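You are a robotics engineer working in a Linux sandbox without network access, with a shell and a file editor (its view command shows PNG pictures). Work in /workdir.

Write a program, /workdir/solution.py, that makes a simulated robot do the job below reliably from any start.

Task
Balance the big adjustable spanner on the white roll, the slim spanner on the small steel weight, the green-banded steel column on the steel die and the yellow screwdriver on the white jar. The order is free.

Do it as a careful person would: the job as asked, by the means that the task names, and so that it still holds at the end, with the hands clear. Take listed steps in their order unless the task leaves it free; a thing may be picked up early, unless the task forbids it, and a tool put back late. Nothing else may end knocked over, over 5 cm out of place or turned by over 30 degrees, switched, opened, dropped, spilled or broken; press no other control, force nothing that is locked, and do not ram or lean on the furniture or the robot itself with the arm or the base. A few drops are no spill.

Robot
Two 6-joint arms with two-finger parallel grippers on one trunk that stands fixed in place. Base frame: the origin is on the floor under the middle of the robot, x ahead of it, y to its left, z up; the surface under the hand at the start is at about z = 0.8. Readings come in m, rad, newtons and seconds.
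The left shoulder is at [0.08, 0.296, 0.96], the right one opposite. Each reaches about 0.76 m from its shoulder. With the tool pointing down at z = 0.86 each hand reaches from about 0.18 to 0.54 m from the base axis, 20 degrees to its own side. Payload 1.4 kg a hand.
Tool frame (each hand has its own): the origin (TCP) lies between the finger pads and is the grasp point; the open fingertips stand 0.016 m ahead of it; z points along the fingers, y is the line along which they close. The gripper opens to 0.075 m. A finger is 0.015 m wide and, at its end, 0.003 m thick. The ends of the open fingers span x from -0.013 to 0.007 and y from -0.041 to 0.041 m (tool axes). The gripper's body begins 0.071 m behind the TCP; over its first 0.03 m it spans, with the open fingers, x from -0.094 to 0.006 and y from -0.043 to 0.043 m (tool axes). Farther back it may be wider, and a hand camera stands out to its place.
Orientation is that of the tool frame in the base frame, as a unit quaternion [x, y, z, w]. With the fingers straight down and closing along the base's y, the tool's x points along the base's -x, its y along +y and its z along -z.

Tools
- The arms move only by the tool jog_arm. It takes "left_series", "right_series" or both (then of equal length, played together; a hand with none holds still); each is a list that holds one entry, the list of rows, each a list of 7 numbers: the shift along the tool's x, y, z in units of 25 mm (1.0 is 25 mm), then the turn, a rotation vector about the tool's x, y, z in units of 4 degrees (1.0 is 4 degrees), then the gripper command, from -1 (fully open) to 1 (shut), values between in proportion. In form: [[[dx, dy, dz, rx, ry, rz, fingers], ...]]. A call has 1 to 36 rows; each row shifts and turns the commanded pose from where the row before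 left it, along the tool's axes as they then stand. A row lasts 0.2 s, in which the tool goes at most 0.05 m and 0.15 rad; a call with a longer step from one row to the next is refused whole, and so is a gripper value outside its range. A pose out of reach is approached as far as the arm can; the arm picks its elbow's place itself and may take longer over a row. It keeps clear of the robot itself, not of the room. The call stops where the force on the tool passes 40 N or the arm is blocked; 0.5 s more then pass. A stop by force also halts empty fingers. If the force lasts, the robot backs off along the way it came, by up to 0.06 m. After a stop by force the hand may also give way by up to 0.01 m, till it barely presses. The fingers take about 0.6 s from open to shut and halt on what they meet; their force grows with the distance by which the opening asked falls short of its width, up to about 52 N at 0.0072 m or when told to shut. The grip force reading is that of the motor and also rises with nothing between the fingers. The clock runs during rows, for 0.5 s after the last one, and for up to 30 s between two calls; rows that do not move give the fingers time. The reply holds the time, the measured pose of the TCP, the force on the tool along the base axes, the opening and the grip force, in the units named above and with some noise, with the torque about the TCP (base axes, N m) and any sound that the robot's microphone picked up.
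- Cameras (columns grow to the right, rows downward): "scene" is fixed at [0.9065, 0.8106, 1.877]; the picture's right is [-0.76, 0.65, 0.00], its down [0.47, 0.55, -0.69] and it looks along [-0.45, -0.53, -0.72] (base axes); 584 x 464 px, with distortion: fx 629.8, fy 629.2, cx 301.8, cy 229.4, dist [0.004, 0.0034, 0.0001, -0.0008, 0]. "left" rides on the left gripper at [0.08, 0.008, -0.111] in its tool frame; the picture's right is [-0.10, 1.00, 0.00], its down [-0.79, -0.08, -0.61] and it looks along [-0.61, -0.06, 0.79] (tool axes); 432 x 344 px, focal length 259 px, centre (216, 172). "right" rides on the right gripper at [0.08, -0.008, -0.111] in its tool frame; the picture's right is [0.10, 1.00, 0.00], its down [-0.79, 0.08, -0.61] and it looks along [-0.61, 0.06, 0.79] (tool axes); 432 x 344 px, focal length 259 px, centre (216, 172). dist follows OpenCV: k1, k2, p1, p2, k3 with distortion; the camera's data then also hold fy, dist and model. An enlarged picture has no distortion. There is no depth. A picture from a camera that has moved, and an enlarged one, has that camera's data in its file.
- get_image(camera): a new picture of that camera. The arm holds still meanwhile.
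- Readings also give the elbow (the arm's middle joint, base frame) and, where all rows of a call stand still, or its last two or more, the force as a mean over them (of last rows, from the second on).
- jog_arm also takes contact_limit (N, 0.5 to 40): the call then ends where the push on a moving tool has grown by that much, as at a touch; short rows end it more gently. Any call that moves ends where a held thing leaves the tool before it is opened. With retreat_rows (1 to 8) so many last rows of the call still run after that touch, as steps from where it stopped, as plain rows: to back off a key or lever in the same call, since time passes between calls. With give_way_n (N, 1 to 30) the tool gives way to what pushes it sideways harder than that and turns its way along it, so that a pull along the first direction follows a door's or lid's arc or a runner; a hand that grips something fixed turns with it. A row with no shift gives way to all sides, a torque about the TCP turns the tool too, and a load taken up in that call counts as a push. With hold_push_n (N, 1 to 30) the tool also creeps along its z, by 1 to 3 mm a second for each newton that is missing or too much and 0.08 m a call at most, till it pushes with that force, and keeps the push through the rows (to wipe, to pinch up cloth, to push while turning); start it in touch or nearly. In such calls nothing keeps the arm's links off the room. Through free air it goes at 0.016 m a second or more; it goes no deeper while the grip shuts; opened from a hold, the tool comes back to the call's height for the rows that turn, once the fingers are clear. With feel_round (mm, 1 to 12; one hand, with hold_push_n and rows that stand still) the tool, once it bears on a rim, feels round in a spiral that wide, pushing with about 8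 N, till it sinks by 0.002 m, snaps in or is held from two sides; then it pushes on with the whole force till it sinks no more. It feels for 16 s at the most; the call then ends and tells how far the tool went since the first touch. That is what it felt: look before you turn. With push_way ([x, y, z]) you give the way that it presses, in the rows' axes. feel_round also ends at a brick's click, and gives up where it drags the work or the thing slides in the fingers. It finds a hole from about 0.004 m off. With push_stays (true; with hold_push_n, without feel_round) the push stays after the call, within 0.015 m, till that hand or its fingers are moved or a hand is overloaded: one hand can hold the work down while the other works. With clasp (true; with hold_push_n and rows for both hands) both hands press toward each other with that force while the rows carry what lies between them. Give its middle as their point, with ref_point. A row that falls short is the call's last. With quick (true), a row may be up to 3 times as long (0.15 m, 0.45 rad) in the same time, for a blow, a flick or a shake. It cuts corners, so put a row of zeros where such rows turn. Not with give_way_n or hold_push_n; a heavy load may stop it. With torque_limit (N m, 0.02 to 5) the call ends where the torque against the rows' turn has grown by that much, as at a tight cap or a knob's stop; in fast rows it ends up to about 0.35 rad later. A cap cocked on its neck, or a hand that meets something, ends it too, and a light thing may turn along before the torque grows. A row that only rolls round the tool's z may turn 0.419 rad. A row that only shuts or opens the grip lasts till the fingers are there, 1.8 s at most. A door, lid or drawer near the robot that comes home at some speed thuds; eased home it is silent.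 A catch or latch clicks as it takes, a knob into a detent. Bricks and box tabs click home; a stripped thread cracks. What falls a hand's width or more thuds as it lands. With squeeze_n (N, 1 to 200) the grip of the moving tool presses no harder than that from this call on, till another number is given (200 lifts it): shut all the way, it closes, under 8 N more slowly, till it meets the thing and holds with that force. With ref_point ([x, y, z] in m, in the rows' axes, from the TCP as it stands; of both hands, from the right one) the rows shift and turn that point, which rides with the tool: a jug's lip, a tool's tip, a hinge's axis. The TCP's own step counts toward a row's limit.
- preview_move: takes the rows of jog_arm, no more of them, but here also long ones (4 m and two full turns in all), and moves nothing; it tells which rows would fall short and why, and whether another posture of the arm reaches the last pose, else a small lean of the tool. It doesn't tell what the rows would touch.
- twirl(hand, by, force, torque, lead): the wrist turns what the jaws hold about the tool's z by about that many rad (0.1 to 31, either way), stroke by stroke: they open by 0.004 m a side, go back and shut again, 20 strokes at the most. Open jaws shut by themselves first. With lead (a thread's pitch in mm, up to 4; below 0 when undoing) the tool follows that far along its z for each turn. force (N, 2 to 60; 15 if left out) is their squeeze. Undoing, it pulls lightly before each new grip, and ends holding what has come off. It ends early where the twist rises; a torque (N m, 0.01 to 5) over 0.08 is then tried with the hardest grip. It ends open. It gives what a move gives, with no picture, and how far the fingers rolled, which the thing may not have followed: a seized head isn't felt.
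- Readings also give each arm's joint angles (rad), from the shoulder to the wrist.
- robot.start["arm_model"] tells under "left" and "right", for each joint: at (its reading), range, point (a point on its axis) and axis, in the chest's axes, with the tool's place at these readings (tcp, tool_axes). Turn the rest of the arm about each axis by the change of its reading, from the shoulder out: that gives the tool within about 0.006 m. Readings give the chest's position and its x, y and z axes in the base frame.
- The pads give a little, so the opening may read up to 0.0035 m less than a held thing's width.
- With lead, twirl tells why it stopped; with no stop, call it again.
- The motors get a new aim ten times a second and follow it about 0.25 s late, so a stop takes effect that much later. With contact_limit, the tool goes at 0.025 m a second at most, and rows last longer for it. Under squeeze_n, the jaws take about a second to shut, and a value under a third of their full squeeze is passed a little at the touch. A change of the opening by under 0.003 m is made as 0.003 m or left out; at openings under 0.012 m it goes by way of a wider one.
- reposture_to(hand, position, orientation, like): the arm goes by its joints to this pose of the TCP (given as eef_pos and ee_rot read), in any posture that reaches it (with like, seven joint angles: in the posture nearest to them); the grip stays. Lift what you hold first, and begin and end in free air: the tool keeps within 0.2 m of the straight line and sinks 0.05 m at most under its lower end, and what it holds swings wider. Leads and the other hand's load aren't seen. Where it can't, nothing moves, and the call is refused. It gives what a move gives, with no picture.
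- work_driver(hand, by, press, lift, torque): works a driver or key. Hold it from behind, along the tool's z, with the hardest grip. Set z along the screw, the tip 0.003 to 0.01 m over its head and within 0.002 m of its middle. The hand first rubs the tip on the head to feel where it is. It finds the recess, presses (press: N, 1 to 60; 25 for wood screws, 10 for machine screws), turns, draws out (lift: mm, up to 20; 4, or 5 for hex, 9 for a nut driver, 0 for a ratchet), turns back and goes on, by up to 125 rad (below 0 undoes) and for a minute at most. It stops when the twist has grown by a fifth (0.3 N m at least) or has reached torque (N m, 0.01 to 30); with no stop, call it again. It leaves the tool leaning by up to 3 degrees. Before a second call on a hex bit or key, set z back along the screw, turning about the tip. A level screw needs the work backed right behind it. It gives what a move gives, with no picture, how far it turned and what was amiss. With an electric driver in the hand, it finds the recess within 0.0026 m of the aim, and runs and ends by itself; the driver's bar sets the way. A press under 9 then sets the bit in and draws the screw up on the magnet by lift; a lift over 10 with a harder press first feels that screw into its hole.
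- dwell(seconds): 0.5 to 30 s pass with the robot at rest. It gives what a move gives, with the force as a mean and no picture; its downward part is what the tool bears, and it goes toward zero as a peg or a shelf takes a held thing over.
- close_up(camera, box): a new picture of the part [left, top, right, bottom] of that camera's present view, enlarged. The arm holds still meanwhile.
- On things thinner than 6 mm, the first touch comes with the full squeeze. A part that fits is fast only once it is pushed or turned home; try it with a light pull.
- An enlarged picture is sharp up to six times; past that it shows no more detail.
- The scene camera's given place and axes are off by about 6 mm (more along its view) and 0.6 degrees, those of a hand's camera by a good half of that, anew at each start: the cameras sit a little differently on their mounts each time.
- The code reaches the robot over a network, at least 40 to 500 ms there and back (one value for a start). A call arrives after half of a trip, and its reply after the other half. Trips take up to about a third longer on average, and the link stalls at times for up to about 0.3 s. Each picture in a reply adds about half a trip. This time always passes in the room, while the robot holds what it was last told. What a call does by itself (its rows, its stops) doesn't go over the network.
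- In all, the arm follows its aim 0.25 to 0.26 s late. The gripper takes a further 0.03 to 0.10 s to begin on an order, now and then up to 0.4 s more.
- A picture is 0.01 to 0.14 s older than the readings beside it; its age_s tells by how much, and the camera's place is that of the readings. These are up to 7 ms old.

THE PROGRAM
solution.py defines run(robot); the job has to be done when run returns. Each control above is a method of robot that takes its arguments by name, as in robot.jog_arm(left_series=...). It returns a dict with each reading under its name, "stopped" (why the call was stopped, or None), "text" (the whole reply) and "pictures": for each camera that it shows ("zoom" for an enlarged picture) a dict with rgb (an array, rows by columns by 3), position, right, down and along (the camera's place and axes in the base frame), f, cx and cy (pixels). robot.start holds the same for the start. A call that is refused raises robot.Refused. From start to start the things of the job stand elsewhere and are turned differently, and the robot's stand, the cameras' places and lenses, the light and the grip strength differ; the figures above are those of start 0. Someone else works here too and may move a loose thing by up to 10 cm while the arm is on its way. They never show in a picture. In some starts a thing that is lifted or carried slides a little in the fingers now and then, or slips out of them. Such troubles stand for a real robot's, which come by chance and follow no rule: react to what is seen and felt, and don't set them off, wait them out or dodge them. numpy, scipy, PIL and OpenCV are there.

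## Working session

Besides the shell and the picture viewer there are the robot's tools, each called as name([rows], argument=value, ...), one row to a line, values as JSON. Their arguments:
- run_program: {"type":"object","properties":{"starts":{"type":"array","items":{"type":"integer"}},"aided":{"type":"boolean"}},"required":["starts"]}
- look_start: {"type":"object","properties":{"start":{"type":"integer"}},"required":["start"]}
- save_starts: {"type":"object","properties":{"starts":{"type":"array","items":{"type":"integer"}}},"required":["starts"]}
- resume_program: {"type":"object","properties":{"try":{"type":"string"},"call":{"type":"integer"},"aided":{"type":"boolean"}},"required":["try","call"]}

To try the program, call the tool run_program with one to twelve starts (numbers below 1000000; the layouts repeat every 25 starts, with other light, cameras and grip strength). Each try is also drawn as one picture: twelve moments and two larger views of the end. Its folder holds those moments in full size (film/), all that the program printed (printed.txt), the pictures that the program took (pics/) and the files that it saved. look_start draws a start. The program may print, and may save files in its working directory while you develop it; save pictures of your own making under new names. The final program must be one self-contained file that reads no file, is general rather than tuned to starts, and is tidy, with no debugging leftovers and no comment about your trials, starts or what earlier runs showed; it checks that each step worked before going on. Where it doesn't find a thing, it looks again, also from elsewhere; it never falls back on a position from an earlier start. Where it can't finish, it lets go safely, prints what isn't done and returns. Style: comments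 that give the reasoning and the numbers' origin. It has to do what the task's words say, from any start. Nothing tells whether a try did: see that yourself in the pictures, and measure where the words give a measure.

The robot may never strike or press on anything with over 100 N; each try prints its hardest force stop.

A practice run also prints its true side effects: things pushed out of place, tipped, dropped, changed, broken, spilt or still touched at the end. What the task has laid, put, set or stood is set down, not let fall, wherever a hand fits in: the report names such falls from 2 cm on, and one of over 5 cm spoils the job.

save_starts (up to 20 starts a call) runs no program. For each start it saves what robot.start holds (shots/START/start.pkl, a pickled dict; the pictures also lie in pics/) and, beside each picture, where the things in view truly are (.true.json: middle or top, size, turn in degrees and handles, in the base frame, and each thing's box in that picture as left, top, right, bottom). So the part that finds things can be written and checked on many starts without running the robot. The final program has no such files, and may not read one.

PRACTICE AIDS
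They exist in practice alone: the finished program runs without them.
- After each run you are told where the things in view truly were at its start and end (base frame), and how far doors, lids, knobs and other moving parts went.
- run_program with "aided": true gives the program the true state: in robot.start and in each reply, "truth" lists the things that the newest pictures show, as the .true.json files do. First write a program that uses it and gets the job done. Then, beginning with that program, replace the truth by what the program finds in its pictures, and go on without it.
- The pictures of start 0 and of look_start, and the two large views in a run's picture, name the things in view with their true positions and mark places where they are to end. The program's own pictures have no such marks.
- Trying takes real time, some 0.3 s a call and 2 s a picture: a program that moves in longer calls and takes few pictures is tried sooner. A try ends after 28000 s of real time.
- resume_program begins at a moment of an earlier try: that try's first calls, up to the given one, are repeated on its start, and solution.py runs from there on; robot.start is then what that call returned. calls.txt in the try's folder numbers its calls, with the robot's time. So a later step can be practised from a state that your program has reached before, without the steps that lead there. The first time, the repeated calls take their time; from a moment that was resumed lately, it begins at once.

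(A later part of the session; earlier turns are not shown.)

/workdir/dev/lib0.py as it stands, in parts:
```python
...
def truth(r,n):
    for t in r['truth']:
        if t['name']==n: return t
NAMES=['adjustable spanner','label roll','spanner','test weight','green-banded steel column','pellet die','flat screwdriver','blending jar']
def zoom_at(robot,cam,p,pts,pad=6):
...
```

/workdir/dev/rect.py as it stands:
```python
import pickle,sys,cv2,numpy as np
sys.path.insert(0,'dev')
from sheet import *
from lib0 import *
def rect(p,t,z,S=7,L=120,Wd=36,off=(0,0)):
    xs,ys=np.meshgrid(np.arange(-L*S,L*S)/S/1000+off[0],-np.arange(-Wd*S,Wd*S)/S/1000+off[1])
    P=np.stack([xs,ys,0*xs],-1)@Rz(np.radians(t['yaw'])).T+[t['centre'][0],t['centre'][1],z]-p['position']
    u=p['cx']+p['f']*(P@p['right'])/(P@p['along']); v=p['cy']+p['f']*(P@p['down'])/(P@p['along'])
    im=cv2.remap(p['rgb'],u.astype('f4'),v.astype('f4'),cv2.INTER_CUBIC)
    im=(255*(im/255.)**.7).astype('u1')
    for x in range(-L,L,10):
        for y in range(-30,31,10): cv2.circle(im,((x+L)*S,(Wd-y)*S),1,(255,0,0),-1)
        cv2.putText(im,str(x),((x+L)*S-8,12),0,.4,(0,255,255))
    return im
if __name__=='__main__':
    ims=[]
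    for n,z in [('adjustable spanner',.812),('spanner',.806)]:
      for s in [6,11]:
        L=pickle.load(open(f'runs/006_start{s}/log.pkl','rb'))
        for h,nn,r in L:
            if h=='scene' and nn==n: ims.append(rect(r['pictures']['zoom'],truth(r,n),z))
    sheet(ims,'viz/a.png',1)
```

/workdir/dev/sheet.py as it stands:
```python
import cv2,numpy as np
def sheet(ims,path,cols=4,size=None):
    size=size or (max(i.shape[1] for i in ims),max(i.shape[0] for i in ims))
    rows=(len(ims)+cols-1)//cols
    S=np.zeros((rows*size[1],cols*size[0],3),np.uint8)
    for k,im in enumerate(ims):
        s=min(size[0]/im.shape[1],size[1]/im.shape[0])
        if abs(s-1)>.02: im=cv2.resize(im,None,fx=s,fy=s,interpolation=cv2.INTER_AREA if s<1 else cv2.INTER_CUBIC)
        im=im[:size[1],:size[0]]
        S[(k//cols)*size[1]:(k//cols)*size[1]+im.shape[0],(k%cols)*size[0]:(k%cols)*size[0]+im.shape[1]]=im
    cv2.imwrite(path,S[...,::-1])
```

View /workdir/viz/a.png

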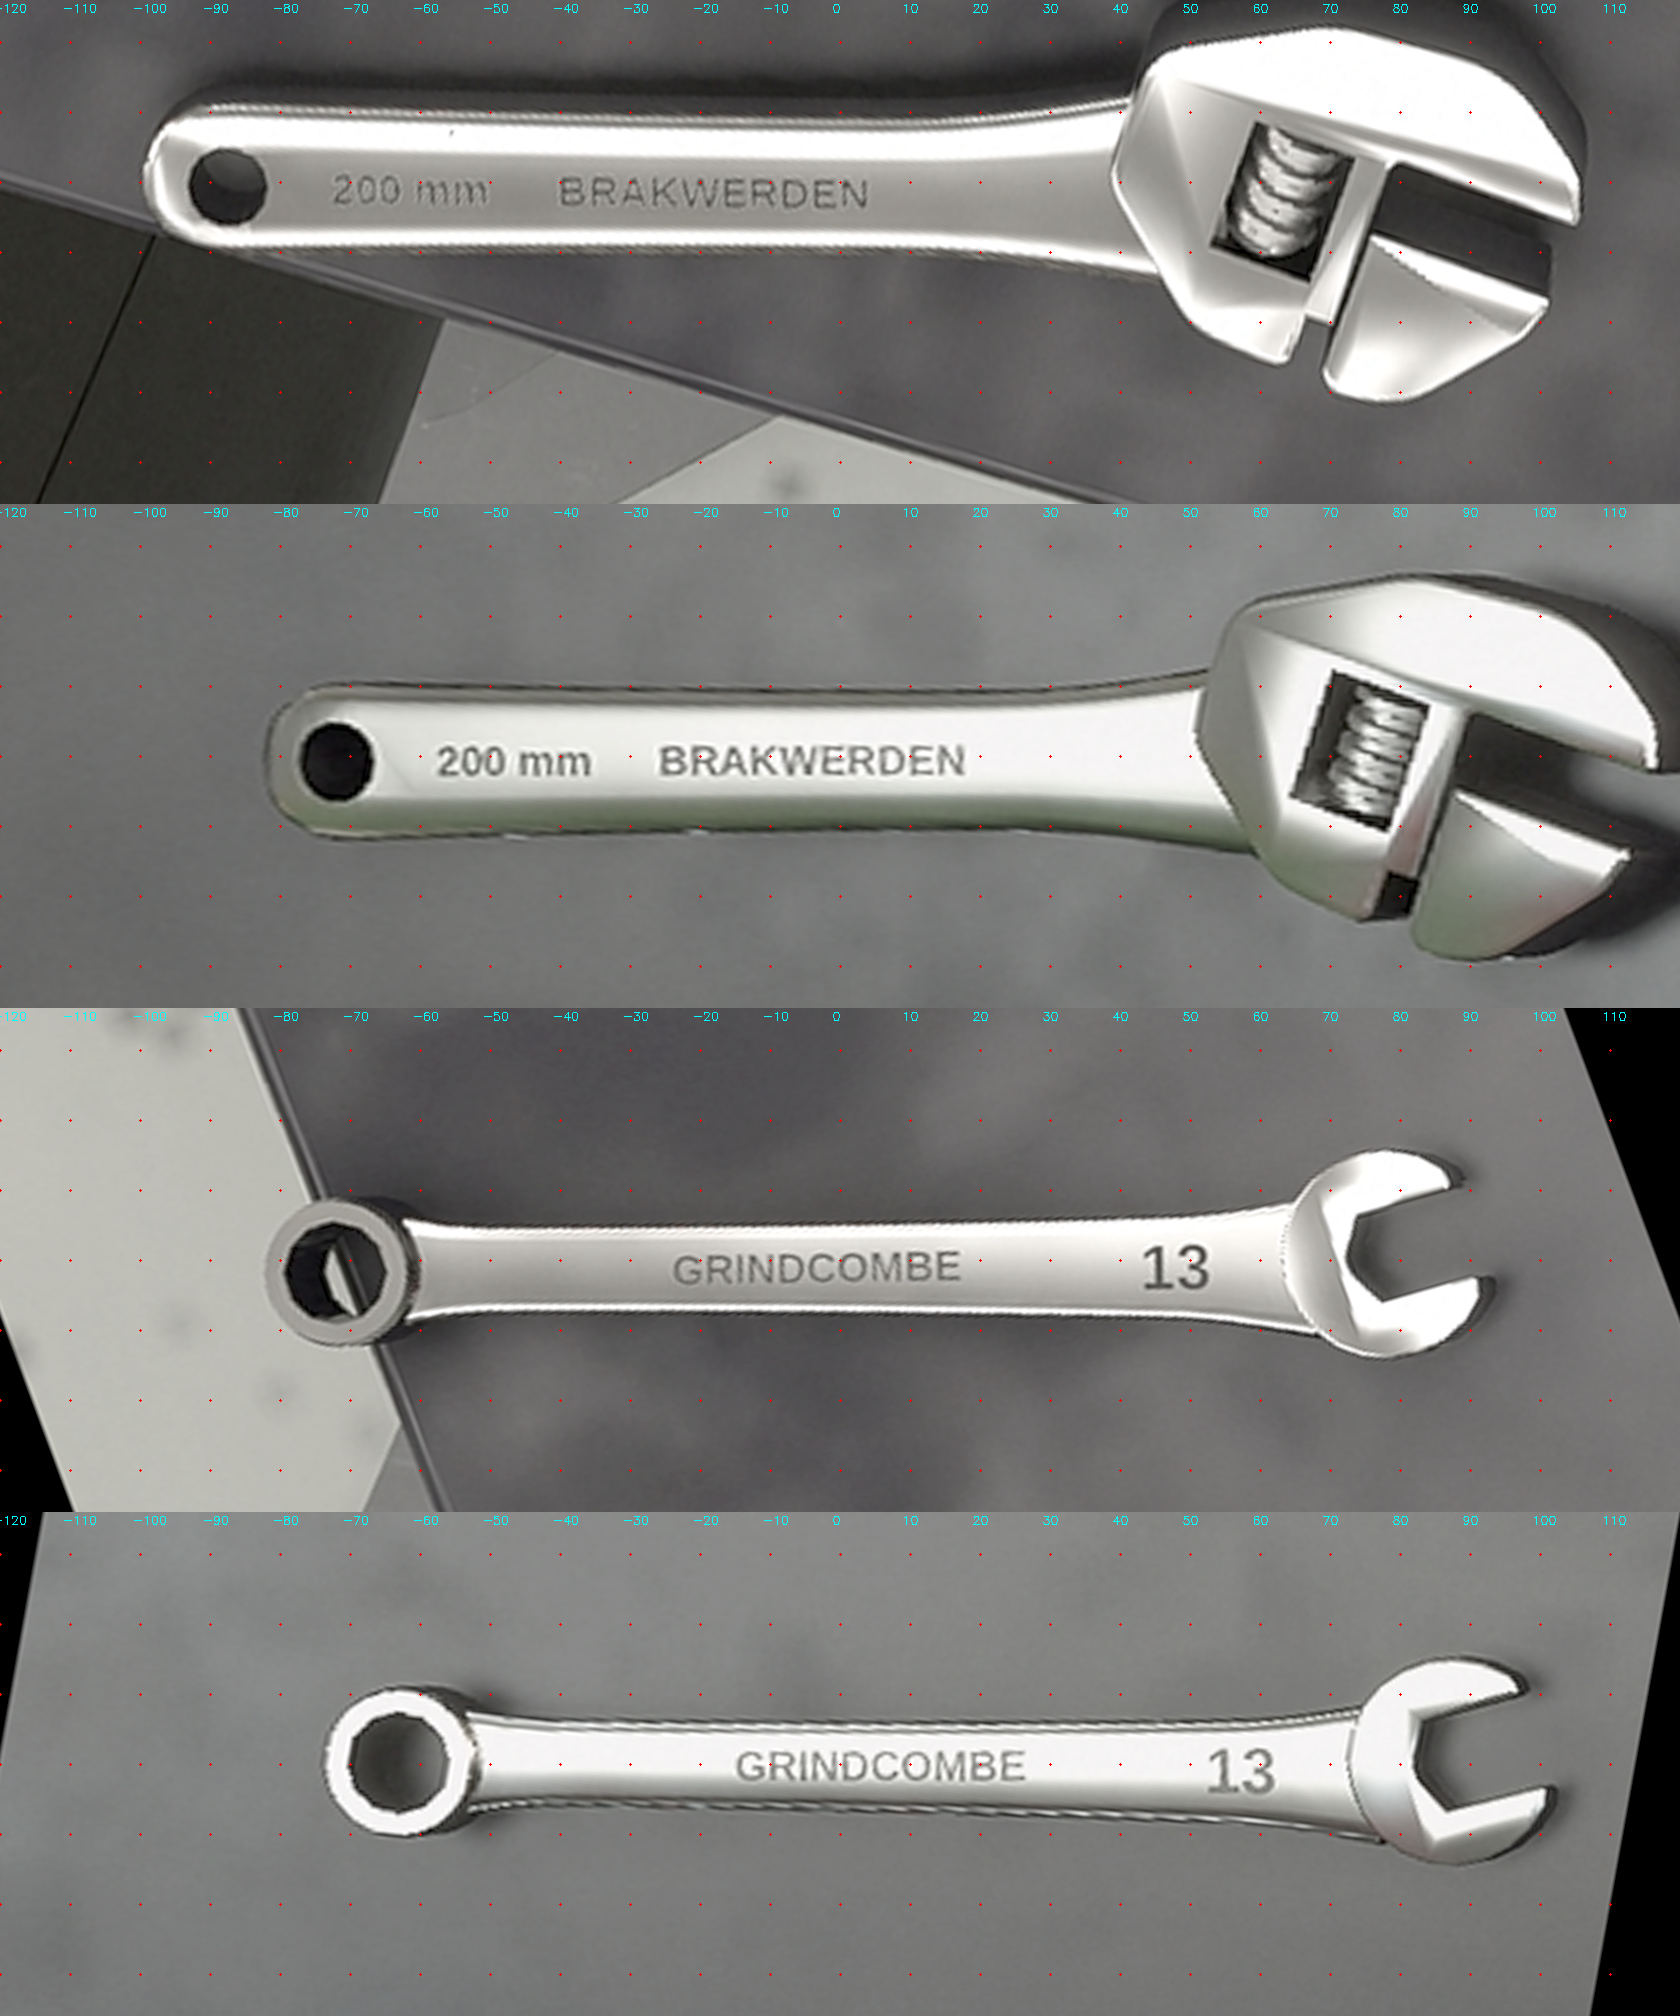

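```bash
cd /workdir; python3 - <<'E'
import sys; sys.path.insert(0,'dev')
from rect import *
ims=[]
for n,z in [('green-banded steel column',.806),('flat screwdriver',.815)]:
  for s in [6,11]:
    L=pickle.load(open(f'runs/006_start{s}/log.pkl','rb'))
    for h,nn,r in L:
        if h=='scene' and nn==n: ims.append(rect(r['pictures']['zoom'],truth(r,n),z,Wd=30)[:])
sheet(ims,'viz/a.png',1)
# supports on the vertical plane through their axis
ims=[]
for s in [4,17]:
  L=pickle.load(open(f'runs/006_start{s}/log.pkl','rb'))
  for h,n,r in L:
    if h=='scene' and n in ('test weight','pellet die'):
        p=r['pictures']['zoom']; t=truth(r,n); c=np.array(t['centre']); d=c-p['position']; d/=np.linalg.norm(d)
        a=np.cross(d,[0,0,1]); a/=np.linalg.norm(a); S=8
        xs,zs=np.meshgrid(np.arange(-35*S,35*S)/S/1000,np.arange(85*S,-25*S,-1)/S/1000)
        P=xs[...,None]*a+zs[...,None]*[0,0,1]+[c[0],c[1],.8]-p['position']
        u=p['cx']+p['f']*(P@p['right'])/(P@p['along']); v=p['cy']+p['f']*(P@p['down'])/(P@p['along'])
        im=cv2.remap(p['rgb'],u.astype('f4'),v.astype('f4'),cv2.INTER_CUBIC); im=(255*(im/255.)**.6).astype('u1')
        for z in range(-20,85,10):
            for x in range(-30,31,10): cv2.circle(im,((x+35)*S,(85-z)*S),1,(255,0,0),-1)
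            cv2.putText(im,str(z),(0,(85-z)*S+4),0,.4,(0,255,255))
        print(n,'elev',np.degrees(np.arcsin(-d[2])))
        if s==4 or n=='test weight': ims.append(im)
sheet(ims,'viz/b.png',3)
E
```

```text
test weight elev 41.422172525220695
pellet die elev 35.1566066401831
test weight elev 49.84347507035674
pellet die elev 54.01015127432632
```

View /workdir/viz/a.png

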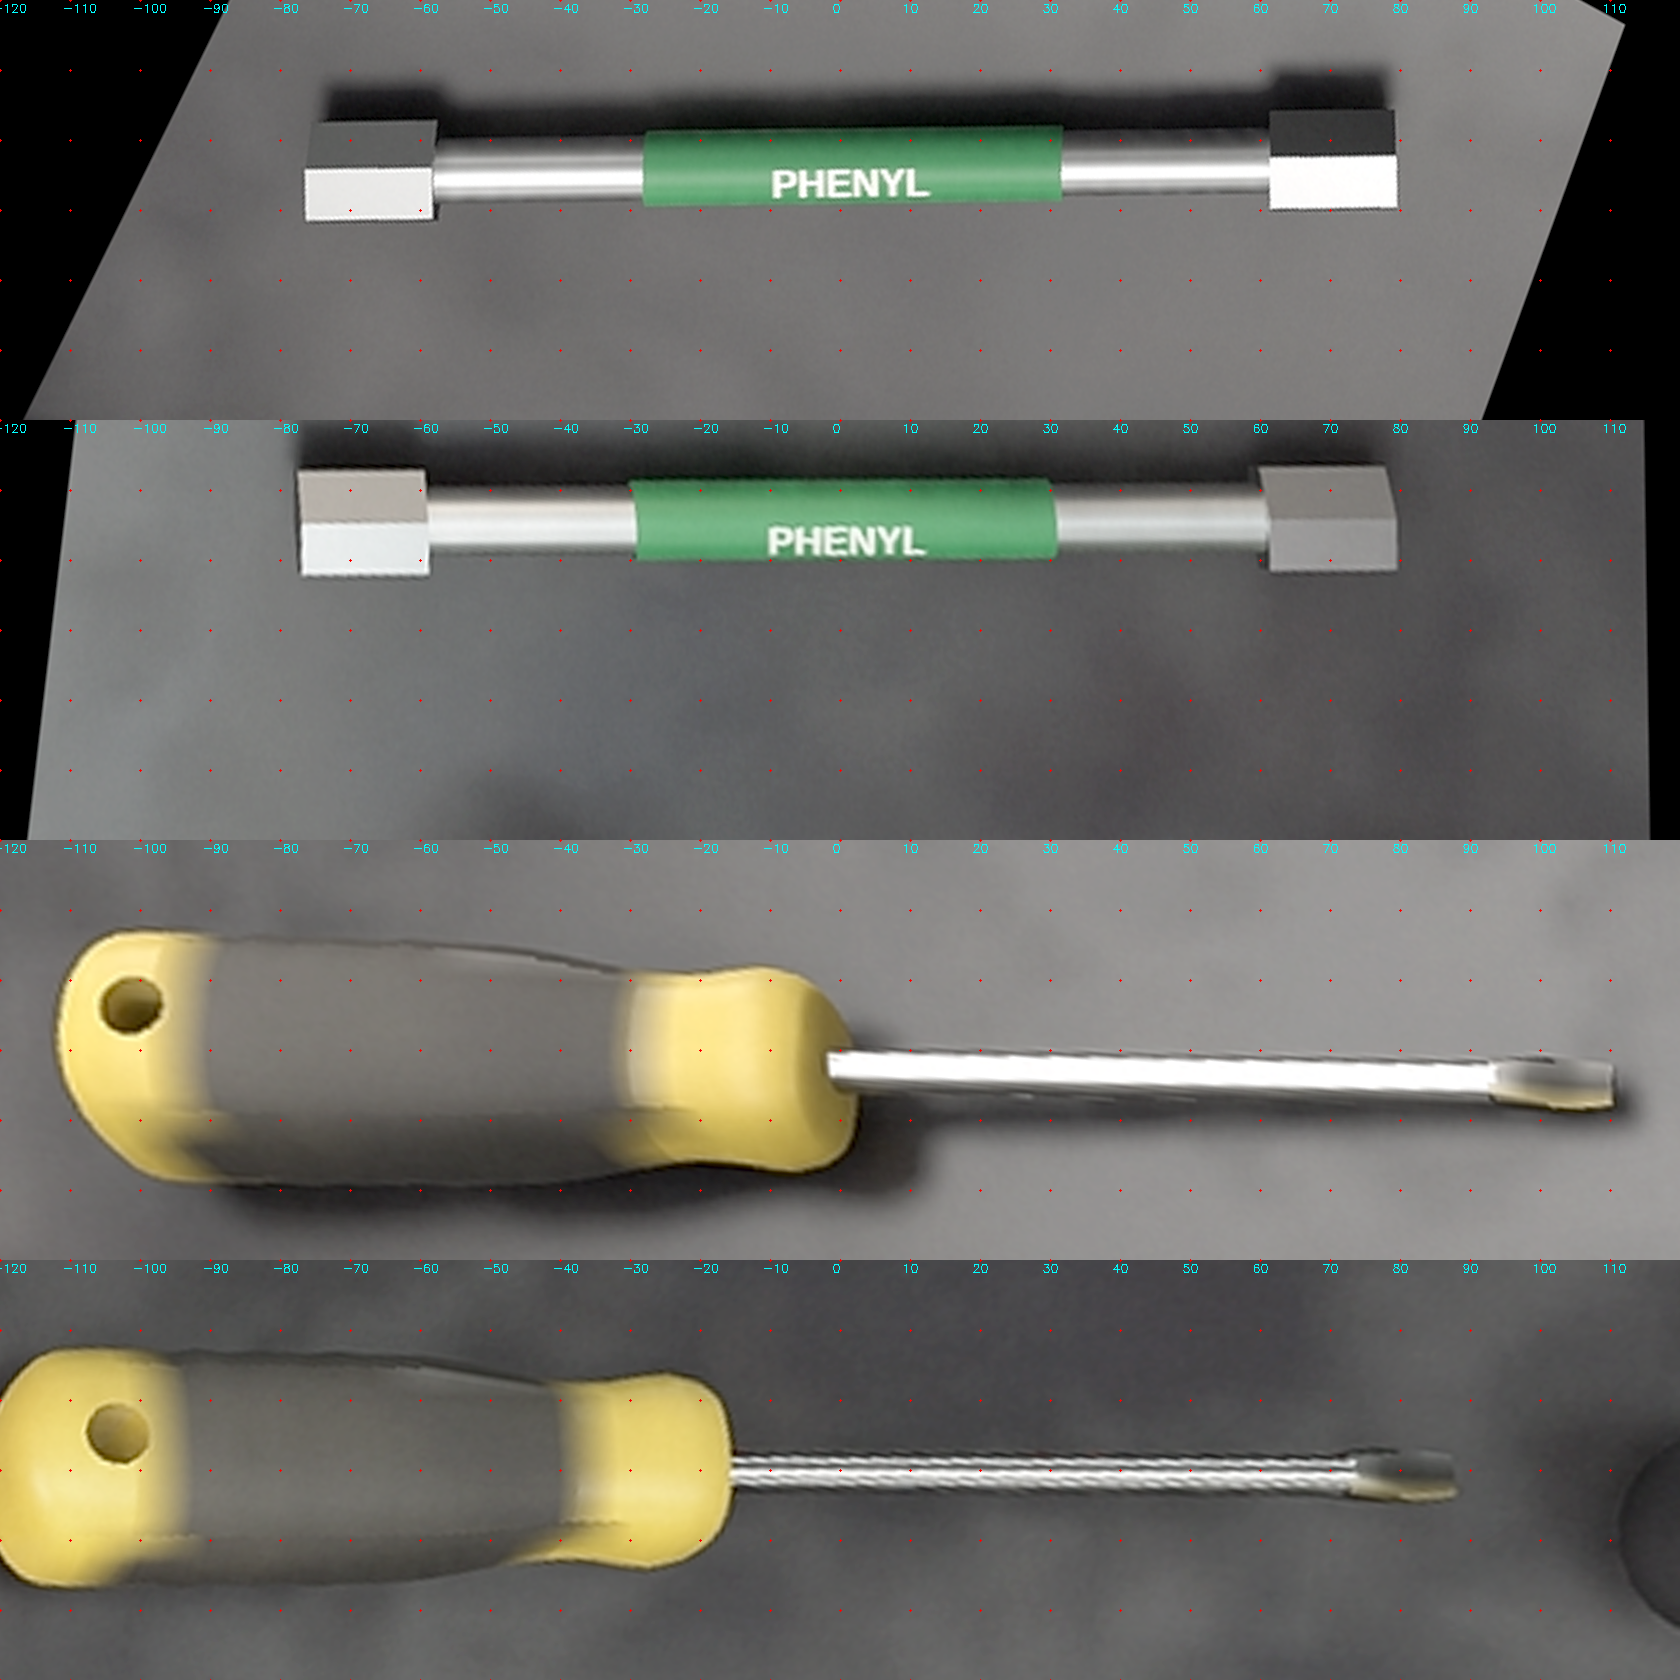

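View /workdir/viz/b.png

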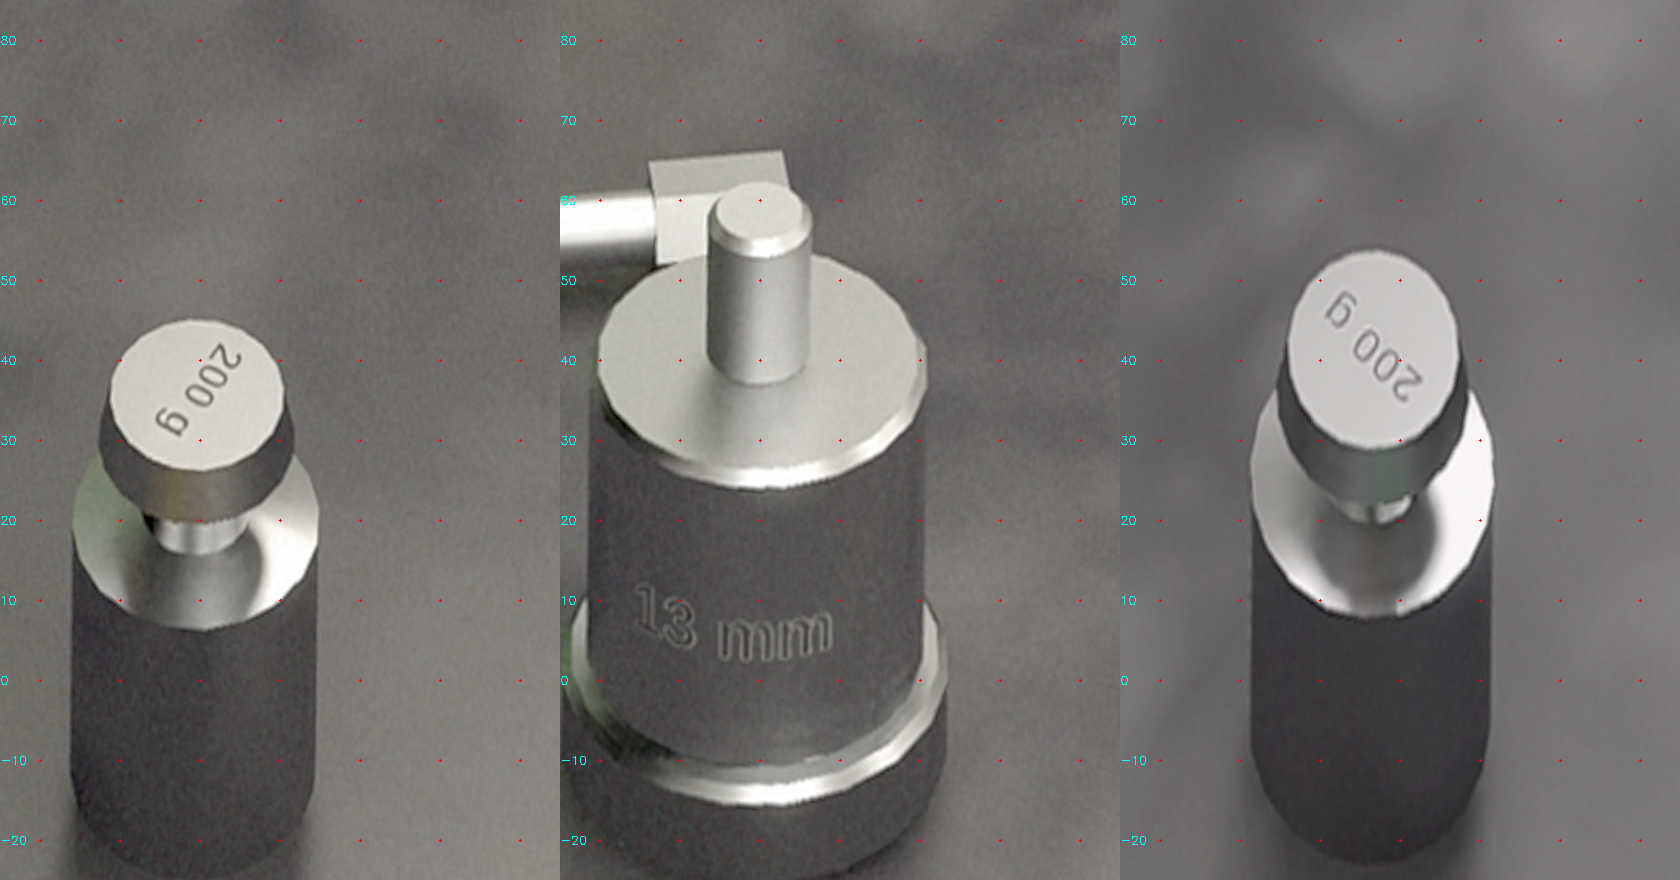

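```bash
cd /workdir; cat > dev/vis0.py <<'E'
import numpy as np, cv2
from scipy.spatial.transform import Rotation as Rot
MM=1e-3
def rv(v): return cv2.Rodrigues(np.asarray(v,float))[0]
def lg(R): return Rot.from_matrix(R).as_rotvec()
def Rz(a): return rv([0,0,a])
def pose(R,p):
    T=np.eye(4);T[:3,:3]=R;T[:3,3]=p;return T
inv=np.linalg.inv
def unit(v): return v/np.maximum(np.linalg.norm(v,axis=-1,keepdims=True),1e-12)
def at(T,P): return np.asarray(P)@T[:3,:3].T+T[:3,3]
ALONG_X=np.array([[0,0,1.],[1,0,0],[0,1,0]])   # local z -> x
class Lathe:
    def __init__(s,profile,rims,axes=np.eye(3),step=2.5,shift=(0,0,0),limb=1.):
        s.profile=np.array(profile,float); s.rims=rims; s.axes=axes; s.step=step; s.shift=np.array(shift,float); s.limb=limb
        s.counts=[max(1,int(round(np.hypot(*d)/step))) for d in np.diff(s.profile,axis=0)]
        s.rimn=[max(16,int(2*np.pi*s.profile[i,0]/step)) for i in rims]
    def edges(s,eye):
        e=(eye-s.shift)@s.axes; rho=np.hypot(e[0],e[1]); th=np.arctan2(e[1],e[0])
        P=[];D=[];W=[]
        for (i,w),n in zip(s.rims.items(),s.rimn):
            r,z=s.profile[i]; a=th+(np.arange(n)+.5)*2*np.pi/n
            P.append(np.c_[r*np.cos(a),r*np.sin(a),np.full(n,z)]); D.append(np.c_[-np.sin(a),np.cos(a),0*a]); W.append(np.full(n,w))
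        for p,q,n in zip(s.profile,s.profile[1:],s.counts):
            dr,dz=q-p
            c=(p[0]+dr/max(dz,1e-6)*(e[2]-p[1]))/rho
            r,z=(p+np.outer((np.arange(n)+.5)/n,q-p)).T
            for sg in (1,-1):
                a=th+sg*np.arccos(np.clip(c,-1,1))
                P.append(np.c_[r*np.cos(a),r*np.sin(a),z]); D.append(np.tile(unit(np.array([dr*np.cos(a),dr*np.sin(a),dz])),(n,1))); W.append(np.full(n,s.limb*(abs(c)<1 and dz>1.4)))
        return np.vstack(P)@s.axes.T+s.shift,np.vstack(D)@s.axes.T,np.concatenate(W)
    def inside(s,P):
        L=(P-s.shift)@s.axes
        f=lambda z:np.interp(z,s.profile[:,1],s.profile[:,0],0,0)
        return np.hypot(L[...,0],L[...,1])<np.minimum(f(L[...,2]-.1),f(L[...,2]+.1))-.15
    def hulls(s):
        a=np.arange(16)*np.pi/8
        C=[np.c_[r*np.cos(a),r*np.sin(a),np.full(16,z)]@s.axes.T+s.shift for r,z in s.profile]
        return [np.vstack(c) for c in zip(C,C[1:])]
class Plate:
    """outline runs anticlockwise (material on its left)"""
    def __init__(s,outline,half,round_=0.,closed=True,axes=np.eye(3),step=2.5,shift=(0,0,0),weight=1.,corners=False,under=.4):
        s.outline=np.array(outline,float); s.half=np.array([half],float); s.round=round_; s.closed=closed; s.axes=axes; s.shift=np.array(shift,float); s.weight=weight; s.corners=corners; s.under=under; s.step=step
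        o=s.loop(); s.counts=[max(1,int(round(np.hypot(*d)/step))) for d in np.diff(o,axis=0)]
    def loop(s): return np.vstack([s.outline,s.outline[:1]]) if s.closed else s.outline
    def edges(s,eye):
        e=(eye-s.shift)@s.axes; o=np.c_[s.loop(),np.zeros(len(s.loop()))]; h=s.half[0]; ez=np.array([0,0,1.])
        P=np.vstack([p+np.outer((np.arange(n)+.5)/n,q-p) for p,q,n in zip(o,o[1:],s.counts)])
        D=np.repeat(unit(np.diff(o,axis=0)),s.counts,axis=0); M=np.cross(D,ez)
        facing=((e-P)*M).sum(1)>0
        if s.round:
            S=unit(np.cross(D,e-P)); S*=np.sign((S*M).sum(1))[:,None]
            P=P-s.round*M+(h-s.round)*np.sign(S[:,2:])*ez+s.round*S; W=np.ones(len(P))
        else:
            up=np.sign(e[2])
            W=np.r_[np.where(facing|(abs(e[2])>h),1,0),facing*s.under]; P=np.vstack([P+up*h*ez,P-up*h*ez]); D=np.vstack([D,D])
        if s.corners:
            n=int(2*h/s.step); f=((e-o[:-1])*np.cross(np.diff(o,axis=0),ez)).sum(1)>0
            for p,w in zip(o,f|np.roll(f,1)):
                P=np.vstack([P,p+np.outer((2*np.arange(n)+1)/n-1,h*ez)]); D=np.vstack([D,np.tile(ez,(n,1))]); W=np.r_[W,np.full(n,w*.5)]
        return P@s.axes.T+s.shift,D@s.axes.T,W*s.weight
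    def inside(s,P):
        if not s.corners: return np.zeros(P.shape[:-1],bool)
        L=(P-s.shift)@s.axes
        return (np.hypot(L[...,0],L[...,1])<6)&(abs(L[...,2])<s.half[0]-.1)
    def hulls(s):
        return [np.vstack([np.c_[s.outline,np.full(len(s.outline),z)] for z in(-s.half[0],s.half[0])])@s.axes.T+s.shift]
def circle(x,y,r,n=12,sg=1,a0=0): return [(x+r*np.cos(a),y+r*np.sin(a)) for a in a0+sg*np.arange(n)*2*np.pi/n]
MARCH=np.geomspace(.4,70,26)
class Model:
    def __init__(s,name,parts,rest=0.): s.name=name;s.parts=parts;s.rest=rest
    def edges(s,eye,keep=False):
        eye=eye/MM
        P,D,W=(np.concatenate(x) for x in zip(*(p.edges(eye) for p in s.parts)))
        Q=P[:,None]+unit(eye-P)[:,None]*MARCH[:,None]
        for p in s.parts: W=W*~p.inside(Q).any(1)
        k=slice(None) if keep else W>0
        return P[k]*MM,D[k],W[k]
    def hulls(s): return [h*MM for p in s.parts for h in p.hulls()]
def px(pts,x0,y0,sl): return [((x-x0[0])/7+x0[1],(y0+(x-x0[0])*sl-y)/7) for x,y in pts]
def shank(hw): return [(x,-w) for x,w in hw],[(x,w) for x,w in hw[::-1]]
ah=px([(1113,178),(1122,130),(1148,68),(1172,53),(1250,35),(1330,27),(1400,42),(1480,65),(1520,95),(1560,150),(1579,190),(1575,223),(1395,163),(1372,235),(1548,298),(1543,318),(1480,360),(1420,397),(1380,402),(1335,393),(1324,372),(1333,327),(1306,317),(1292,360),(1275,362),(1192,330),(1160,280)][::-1],(228,-91.5),191,.008)
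aw=px([(1255,122),(1357,157),(1312,281),(1211,244)],(228,-91.5),191,.008)
lo,hi=shank([(-102.5,2.5),(-99,7.8),(-92,11),(-39,10.3),(4,10),(19,11.1),(34,12.8)])
sh=px([(1347,1760),(1353,1718),(1378,1683),(1415,1662),(1455,1657),(1495,1665),(1518,1682),(1517,1694),(1425,1717),(1412,1770),(1448,1812),(1542,1788),(1543,1800),(1525,1832),(1490,1856),(1450,1864),(1410,1857),(1375,1832),(1355,1800)][::-1],(399,-76.4),1762,.0)
slo,shi=shank([(-66.5,7.1),(-56,6.3),(-33,6.6),(10,7.05),(45,7.7),(61,9.3)])
HEX=circle(0,0,7,6,1,np.pi/6)
MODELS={
 'adjustable spanner':Model('adjustable spanner',[Plate(ah,7.2,step=3),Plate(aw,7.2,under=0),Plate(hi+lo,4,3,closed=False,step=3.5),Plate(circle(-91.5,0,5.5,10,-1),4,under=0)],.0075),
 'spanner':Model('spanner',[Plate(sh,3),Plate(slo,2,1.9,closed=False,step=3.5),Plate(shi,2,1.9,closed=False,step=3.5),Plate(circle(-76.4,0,10.7,20),4.2),Plate(circle(-76.4,0,7.3,12,-1),4.2,under=0)],.0037),
 'green-banded steel column':Model('green-banded steel column',[Lathe([(4.3,-60),(4.3,-30.01),(4.9,-30),(4.9,30),(4.3,30.01),(4.3,60)],{2:1.5,3:1.5},ALONG_X,3),
     Plate(HEX,9,axes=ALONG_X,shift=(-69,0,0),corners=True,under=1),Plate(HEX,9,axes=ALONG_X,shift=(69,0,0),corners=True,under=1)],.0067),
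 'flat screwdriver':Model('flat screwdriver',[Lathe([(0,-107),(8,-106),(13,-102),(16,-95),(16.5,-85),(16.3,-60),(15.3,-42),(13,-27),(12.3,-20),(13.5,-9),(12,-4),(7,-2),(3,-1.9),(3,90),(3.3,100),(3,107)],{1:.7,2:.7,3:.5,9:.5,10:.7,11:.7,15:.5},ALONG_X,3.5)],.0153),
 'label roll':Model('label roll',[Lathe([(33.8,0),(33.8,40),(13.8,40.01),(12.3,40.02)],{0:1,1:1,2:1,3:.6},step=4)]),
 'blending jar':Model('blending jar',[Lathe([(29,0),(29,70),(31,70.01),(31,83.5),(29.5,85)],{0:.7,2:1,3:1,4:.5},step=4)]),
 'test weight':Model('test weight',[Lathe([(15.2,0),(15.2,30),(6.3,33),(6.3,37),(12.2,40.5),(10.7,46)],{0:.6,1:1,4:1,5:1},step=2)]),
 'pellet die':Model('pellet die',[Lathe([(23.7,0),(23.7,9),(22.5,10.3),(21,10.4),(21,46.7),(20,48),(6.5,48.01),(6.5,65),(5.5,66)],{0:.5,1:1,2:.5,3:.5,4:1,5:.5,6:.5,7:1,8:1},step=2.5)]),
}
class View:
    def __init__(s,p):
        rgb=p['rgb']; s.f=p['f']; s.c=np.array([p['cx'],p['cy']])-PIXEL
        if 'dist' in p:
            K=np.array([[p['f'],0,s.c[0]],[0,p['fy'],s.c[1]],[0,0,1]]); K2=K.copy();K2[1,1]=p['f']
            rgb=cv2.undistort(rgb,K,np.array(p['dist']),None,K2)
        s.rgb=rgb; s.h,s.w=rgb.shape[:2]
        s.T=pose(Rot.from_matrix(np.c_[p['right'],p['down'],p['along']]).as_matrix(),p['position'])
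        im=cv2.GaussianBlur(np.sqrt(rgb.astype('f4')+10),(0,0),.9)
        s.gx=cv2.Scharr(im,-1,1,0)/32; s.gy=cv2.Scharr(im,-1,0,1)/32
        s.noise=float(np.median(np.linalg.norm(s.gx[::3,::3],axis=2)))
    def project(s,T,P):
        C=(P-T[:3,3])@T[:3,:3]
        return s.c+s.f*C[...,:2]/np.maximum(C[...,2:],1e-3),C
PIXEL=.5
def seen_edges(view,Tc,model,To,mask=None):
    P,D,W=model.edges(at(inv(To),Tc[:3,3]))
    X=at(To,P); uv,C=view.project(Tc,X)
    d=view.project(Tc,X+1e-4*D@To[:3,:3].T)[0]-uv
    W=W*np.clip(np.linalg.norm(d,axis=1)/(1e-4*view.f/np.maximum(C[:,2],1e-3)),0,1)
    n=unit(d)[:,::-1]*[1,-1]
    ok=(C[:,2]>.02)&(uv>3).all(1)&(uv<[view.w-4,view.h-4]).all(1)
    if mask is not None: ok[ok]=mask[uv[ok,1].astype(int),uv[ok,0].astype(int)]==0
    return X[ok],C[ok],uv[ok],n[ok],W[ok],ok
def edge_profile(view,uv,n,reach):
    s=np.arange(-reach,reach+1); t=n[:,::-1]*[1,-1]
    gn=gt=0
    for o in (-2,0,2):
        q=(uv[:,None]+s[:,None]*n[:,None]+o*t[:,None]).astype('f4')
        gx,gy=(cv2.remap(g,q[...,0],q[...,1],cv2.INTER_LINEAR) for g in (view.gx,view.gy))
        gn=gn+gx*n[:,None,:1]+gy*n[:,None,1:]; gt=gt+gx*t[:,None,:1]+gy*t[:,None,1:]
    return np.linalg.norm(gn,axis=2)/3,np.linalg.norm(gt,axis=2)/3
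def nearest_edges(view,uv,n,spread):
    reach=int(2.5*spread)+2
    g,gt=edge_profile(view,uv,n,reach)
    a,b,c=g[:,:-2],g[:,1:-1],g[:,2:]
    off=np.arange(1-reach,reach)+np.clip(.5*(a-c)/np.minimum(a-2*b+c,-1e-9),-.5,.5)
    clear=np.maximum(b-1.5*gt[:,1:-1],0)
    w=((b>=a)&(b>c))*clear/(clear+4*view.noise+.03)*np.exp(-.5*(off/spread)**2)
    k=w.argmax(1); i=np.arange(len(k))
    return off[i,k],w[i,k]
class Body:
    def __init__(s,T,shift,turn):
        s.T0=T.copy(); s.T=T.copy(); s.info=np.diag(1/np.r_[np.broadcast_to(shift,3),np.broadcast_to(np.radians(turn),3)]**2)
    def error(s): return np.r_[s.T[:3,3]-s.T0[:3,3],lg(s.T[:3,:3]@s.T0[:3,:3].T)]
def fit(sights,spreads):
    """sights: (view, camera body, model, object body, mask)"""
    bodies=list({id(b):b for s in sights for b in (s[1],s[3])}.values())
    for sp in spreads:
        H=np.zeros((6*len(bodies),)*2); g=np.zeros(len(H)); q=[]
        for k,b in enumerate(bodies):
            H[6*k:6*k+6,6*k:6*k+6]=b.info; g[6*k:6*k+6]=-b.info@b.error()
        for view,cam,model,obj,mask in sights:
            X,C,uv,n,W,_=seen_edges(view,cam.T,model,obj.T,mask)
            if len(X)<4: q.append(0); continue
            mmpx=view.f*MM/np.median(C[:,2]); spread=max(1.,sp*mmpx)
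            off,w=nearest_edges(view,uv,n,spread)
            a=view.f/C[:,2:]*np.c_[n,-(n*C[:,:2]).sum(1)/C[:,2]]@cam.T[:3,:3].T
            J=np.zeros((len(X),len(H)))
            for b,sg in ((obj,1),(cam,-1)):
                k=6*bodies.index(b); J[:,k:k+6]=sg*np.c_[a,np.cross(X-b.T[:3,3],a)]
            wt=w*W/spread**2
            H+=J.T@(J*wt[:,None]); g+=J.T@(wt*off); q.append((w*W).sum()/W.sum())
        d=np.linalg.solve(H,g)
        for k,b in enumerate(bodies):
            b.T=pose(rv(d[6*k+3:6*k+6])@b.T[:3,:3],b.T[:3,3]+d[6*k:6*k+3])
    return q
def draw(view,items,scale=1,gamma=.7):
    im=cv2.resize((255*(view.rgb/255.)**gamma).astype('u1'),None,fx=scale,fy=scale,interpolation=cv2.INTER_CUBIC)
    for Tc,model,To,mask in items:
        X,C,uv,n,W,_=seen_edges(view,Tc,model,To,mask)
        if len(X)<1: continue
        off,w=nearest_edges(view,uv,n,1.)
        for p,ww in zip(uv,w): cv2.circle(im,tuple(np.round(((p+.5)*scale-.5)*16).astype(int)),12,(0,255,0) if ww>.25 else (255,0,255),-1,cv2.LINE_AA,4)
    return im
def true_pose(t):
    m=MODELS[t['name']]
    return pose(Rz(np.radians(t['yaw']))@rv([0,np.radians(.5) if t['name']=='spanner' else 0,0]),[t['centre'][0],t['centre'][1],.8+m.rest])
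def shift_search(view,Tc,model,To,reach,mask=None):
    X,C,uv,n,W,_=seen_edges(view,Tc,model,To,mask)
    R=responses(view,1.5); R=np.pad(R,((0,0),(reach,reach),(reach,reach)))
    b=np.round(np.arctan2(n[:,1],n[:,0])/np.pi*8).astype(int)%8
    S=np.zeros((2*reach+1,)*2,'f4')
    for (u,v),k,w in zip(np.round(uv).astype(int),b,W): S+=w*R[k,v:v+2*reach+1,u:u+2*reach+1]
    v,u=np.unravel_index(S.argmax(),S.shape)
    return Tc[:3,:3]@np.array([u-reach,v-reach,0])*np.median(C[:,2])/view.f
def responses(view,blur):
    out=[]
    xx,xy,yy=((a*b).sum(2) for a,b in ((view.gx,view.gx),(view.gx,view.gy),(view.gy,view.gy)))
    for a in np.arange(8)*np.pi/8:
        c,s=np.cos(a),np.sin(a)
        gn=np.sqrt(np.maximum(c*c*xx+2*c*s*xy+s*s*yy,0)); gt=np.sqrt(np.maximum(xx+yy-gn*gn,0))
        cl=np.maximum(gn-1.5*gt,0)
        out.append(cv2.GaussianBlur((cl/(cl+4*view.noise+.03)).astype('f4'),(0,0),blur))
    return np.array(out)
E
cat > dev/t1.py <<'E'
import sys,pickle; sys.path.insert(0,'dev')
from vis0 import *
from sheet import *
np.set_printoptions(precision=1,suppress=True)
ims=[]
for s in map(int,sys.argv[1:]):
    L=pickle.load(open(f'runs/006_start{s}/log.pkl','rb'))
    for h,n,r in L:
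        if h=='scene' and n:
            v=View(r['pictures']['zoom']); t=[t for t in r['truth'] if t['name']==n][0]; m=MODELS[n]
            To=true_pose(t); T=To.copy(); T[:3,3]+=shift_search(v,v.T,m,To,90)
            cam=Body(v.T,1e-6,1e-4); ob=Body(T,.01,[.5,.5,2])
            q=fit([(v,cam,m,ob,None)],[2,1.5,1,1,.7,.5,.5,.3,.3])
            print(s,n,q,(ob.T[:3,3]-To[:3,3])@v.T[:3,:3]*1000,v.noise)
            ims.append(draw(v,[(cam.T,m,ob.T,None)]))
sheet(ims,'viz/a.png',3)
E
python3 dev/t1.py 17
```

```text
17 adjustable spanner [np.float64(0.5223479123469114)] [-2.5 -3.9 -9.5] 0.023488985374569893
17 label roll [np.float64(0.6932490720871385)] [-5.2 -3.1  1.6] 0.02096141315996647
17 spanner [np.float64(0.38936218811807904)] [-2.9  4.8  1.9] 0.022581294178962708
17 test weight [np.float64(0.8207708995436304)] [-2.2  3.5 14.2] 0.02182573825120926
17 green-banded steel column [np.float64(0.32032573767538647)] [-6.   8.4  4.5] 0.01580014079809189
17 pellet die [np.float64(0.6114031933436923)] [-4.9  1.2 15.3] 0.023873815312981606
17 flat screwdriver [np.float64(0.6004112284598034)] [-3.   7.7  8.1] 0.02074800431728363
17 blending jar [np.float64(0.6274439936720592)] [0.3 7.1 5.6] 0.02718023955821991
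```

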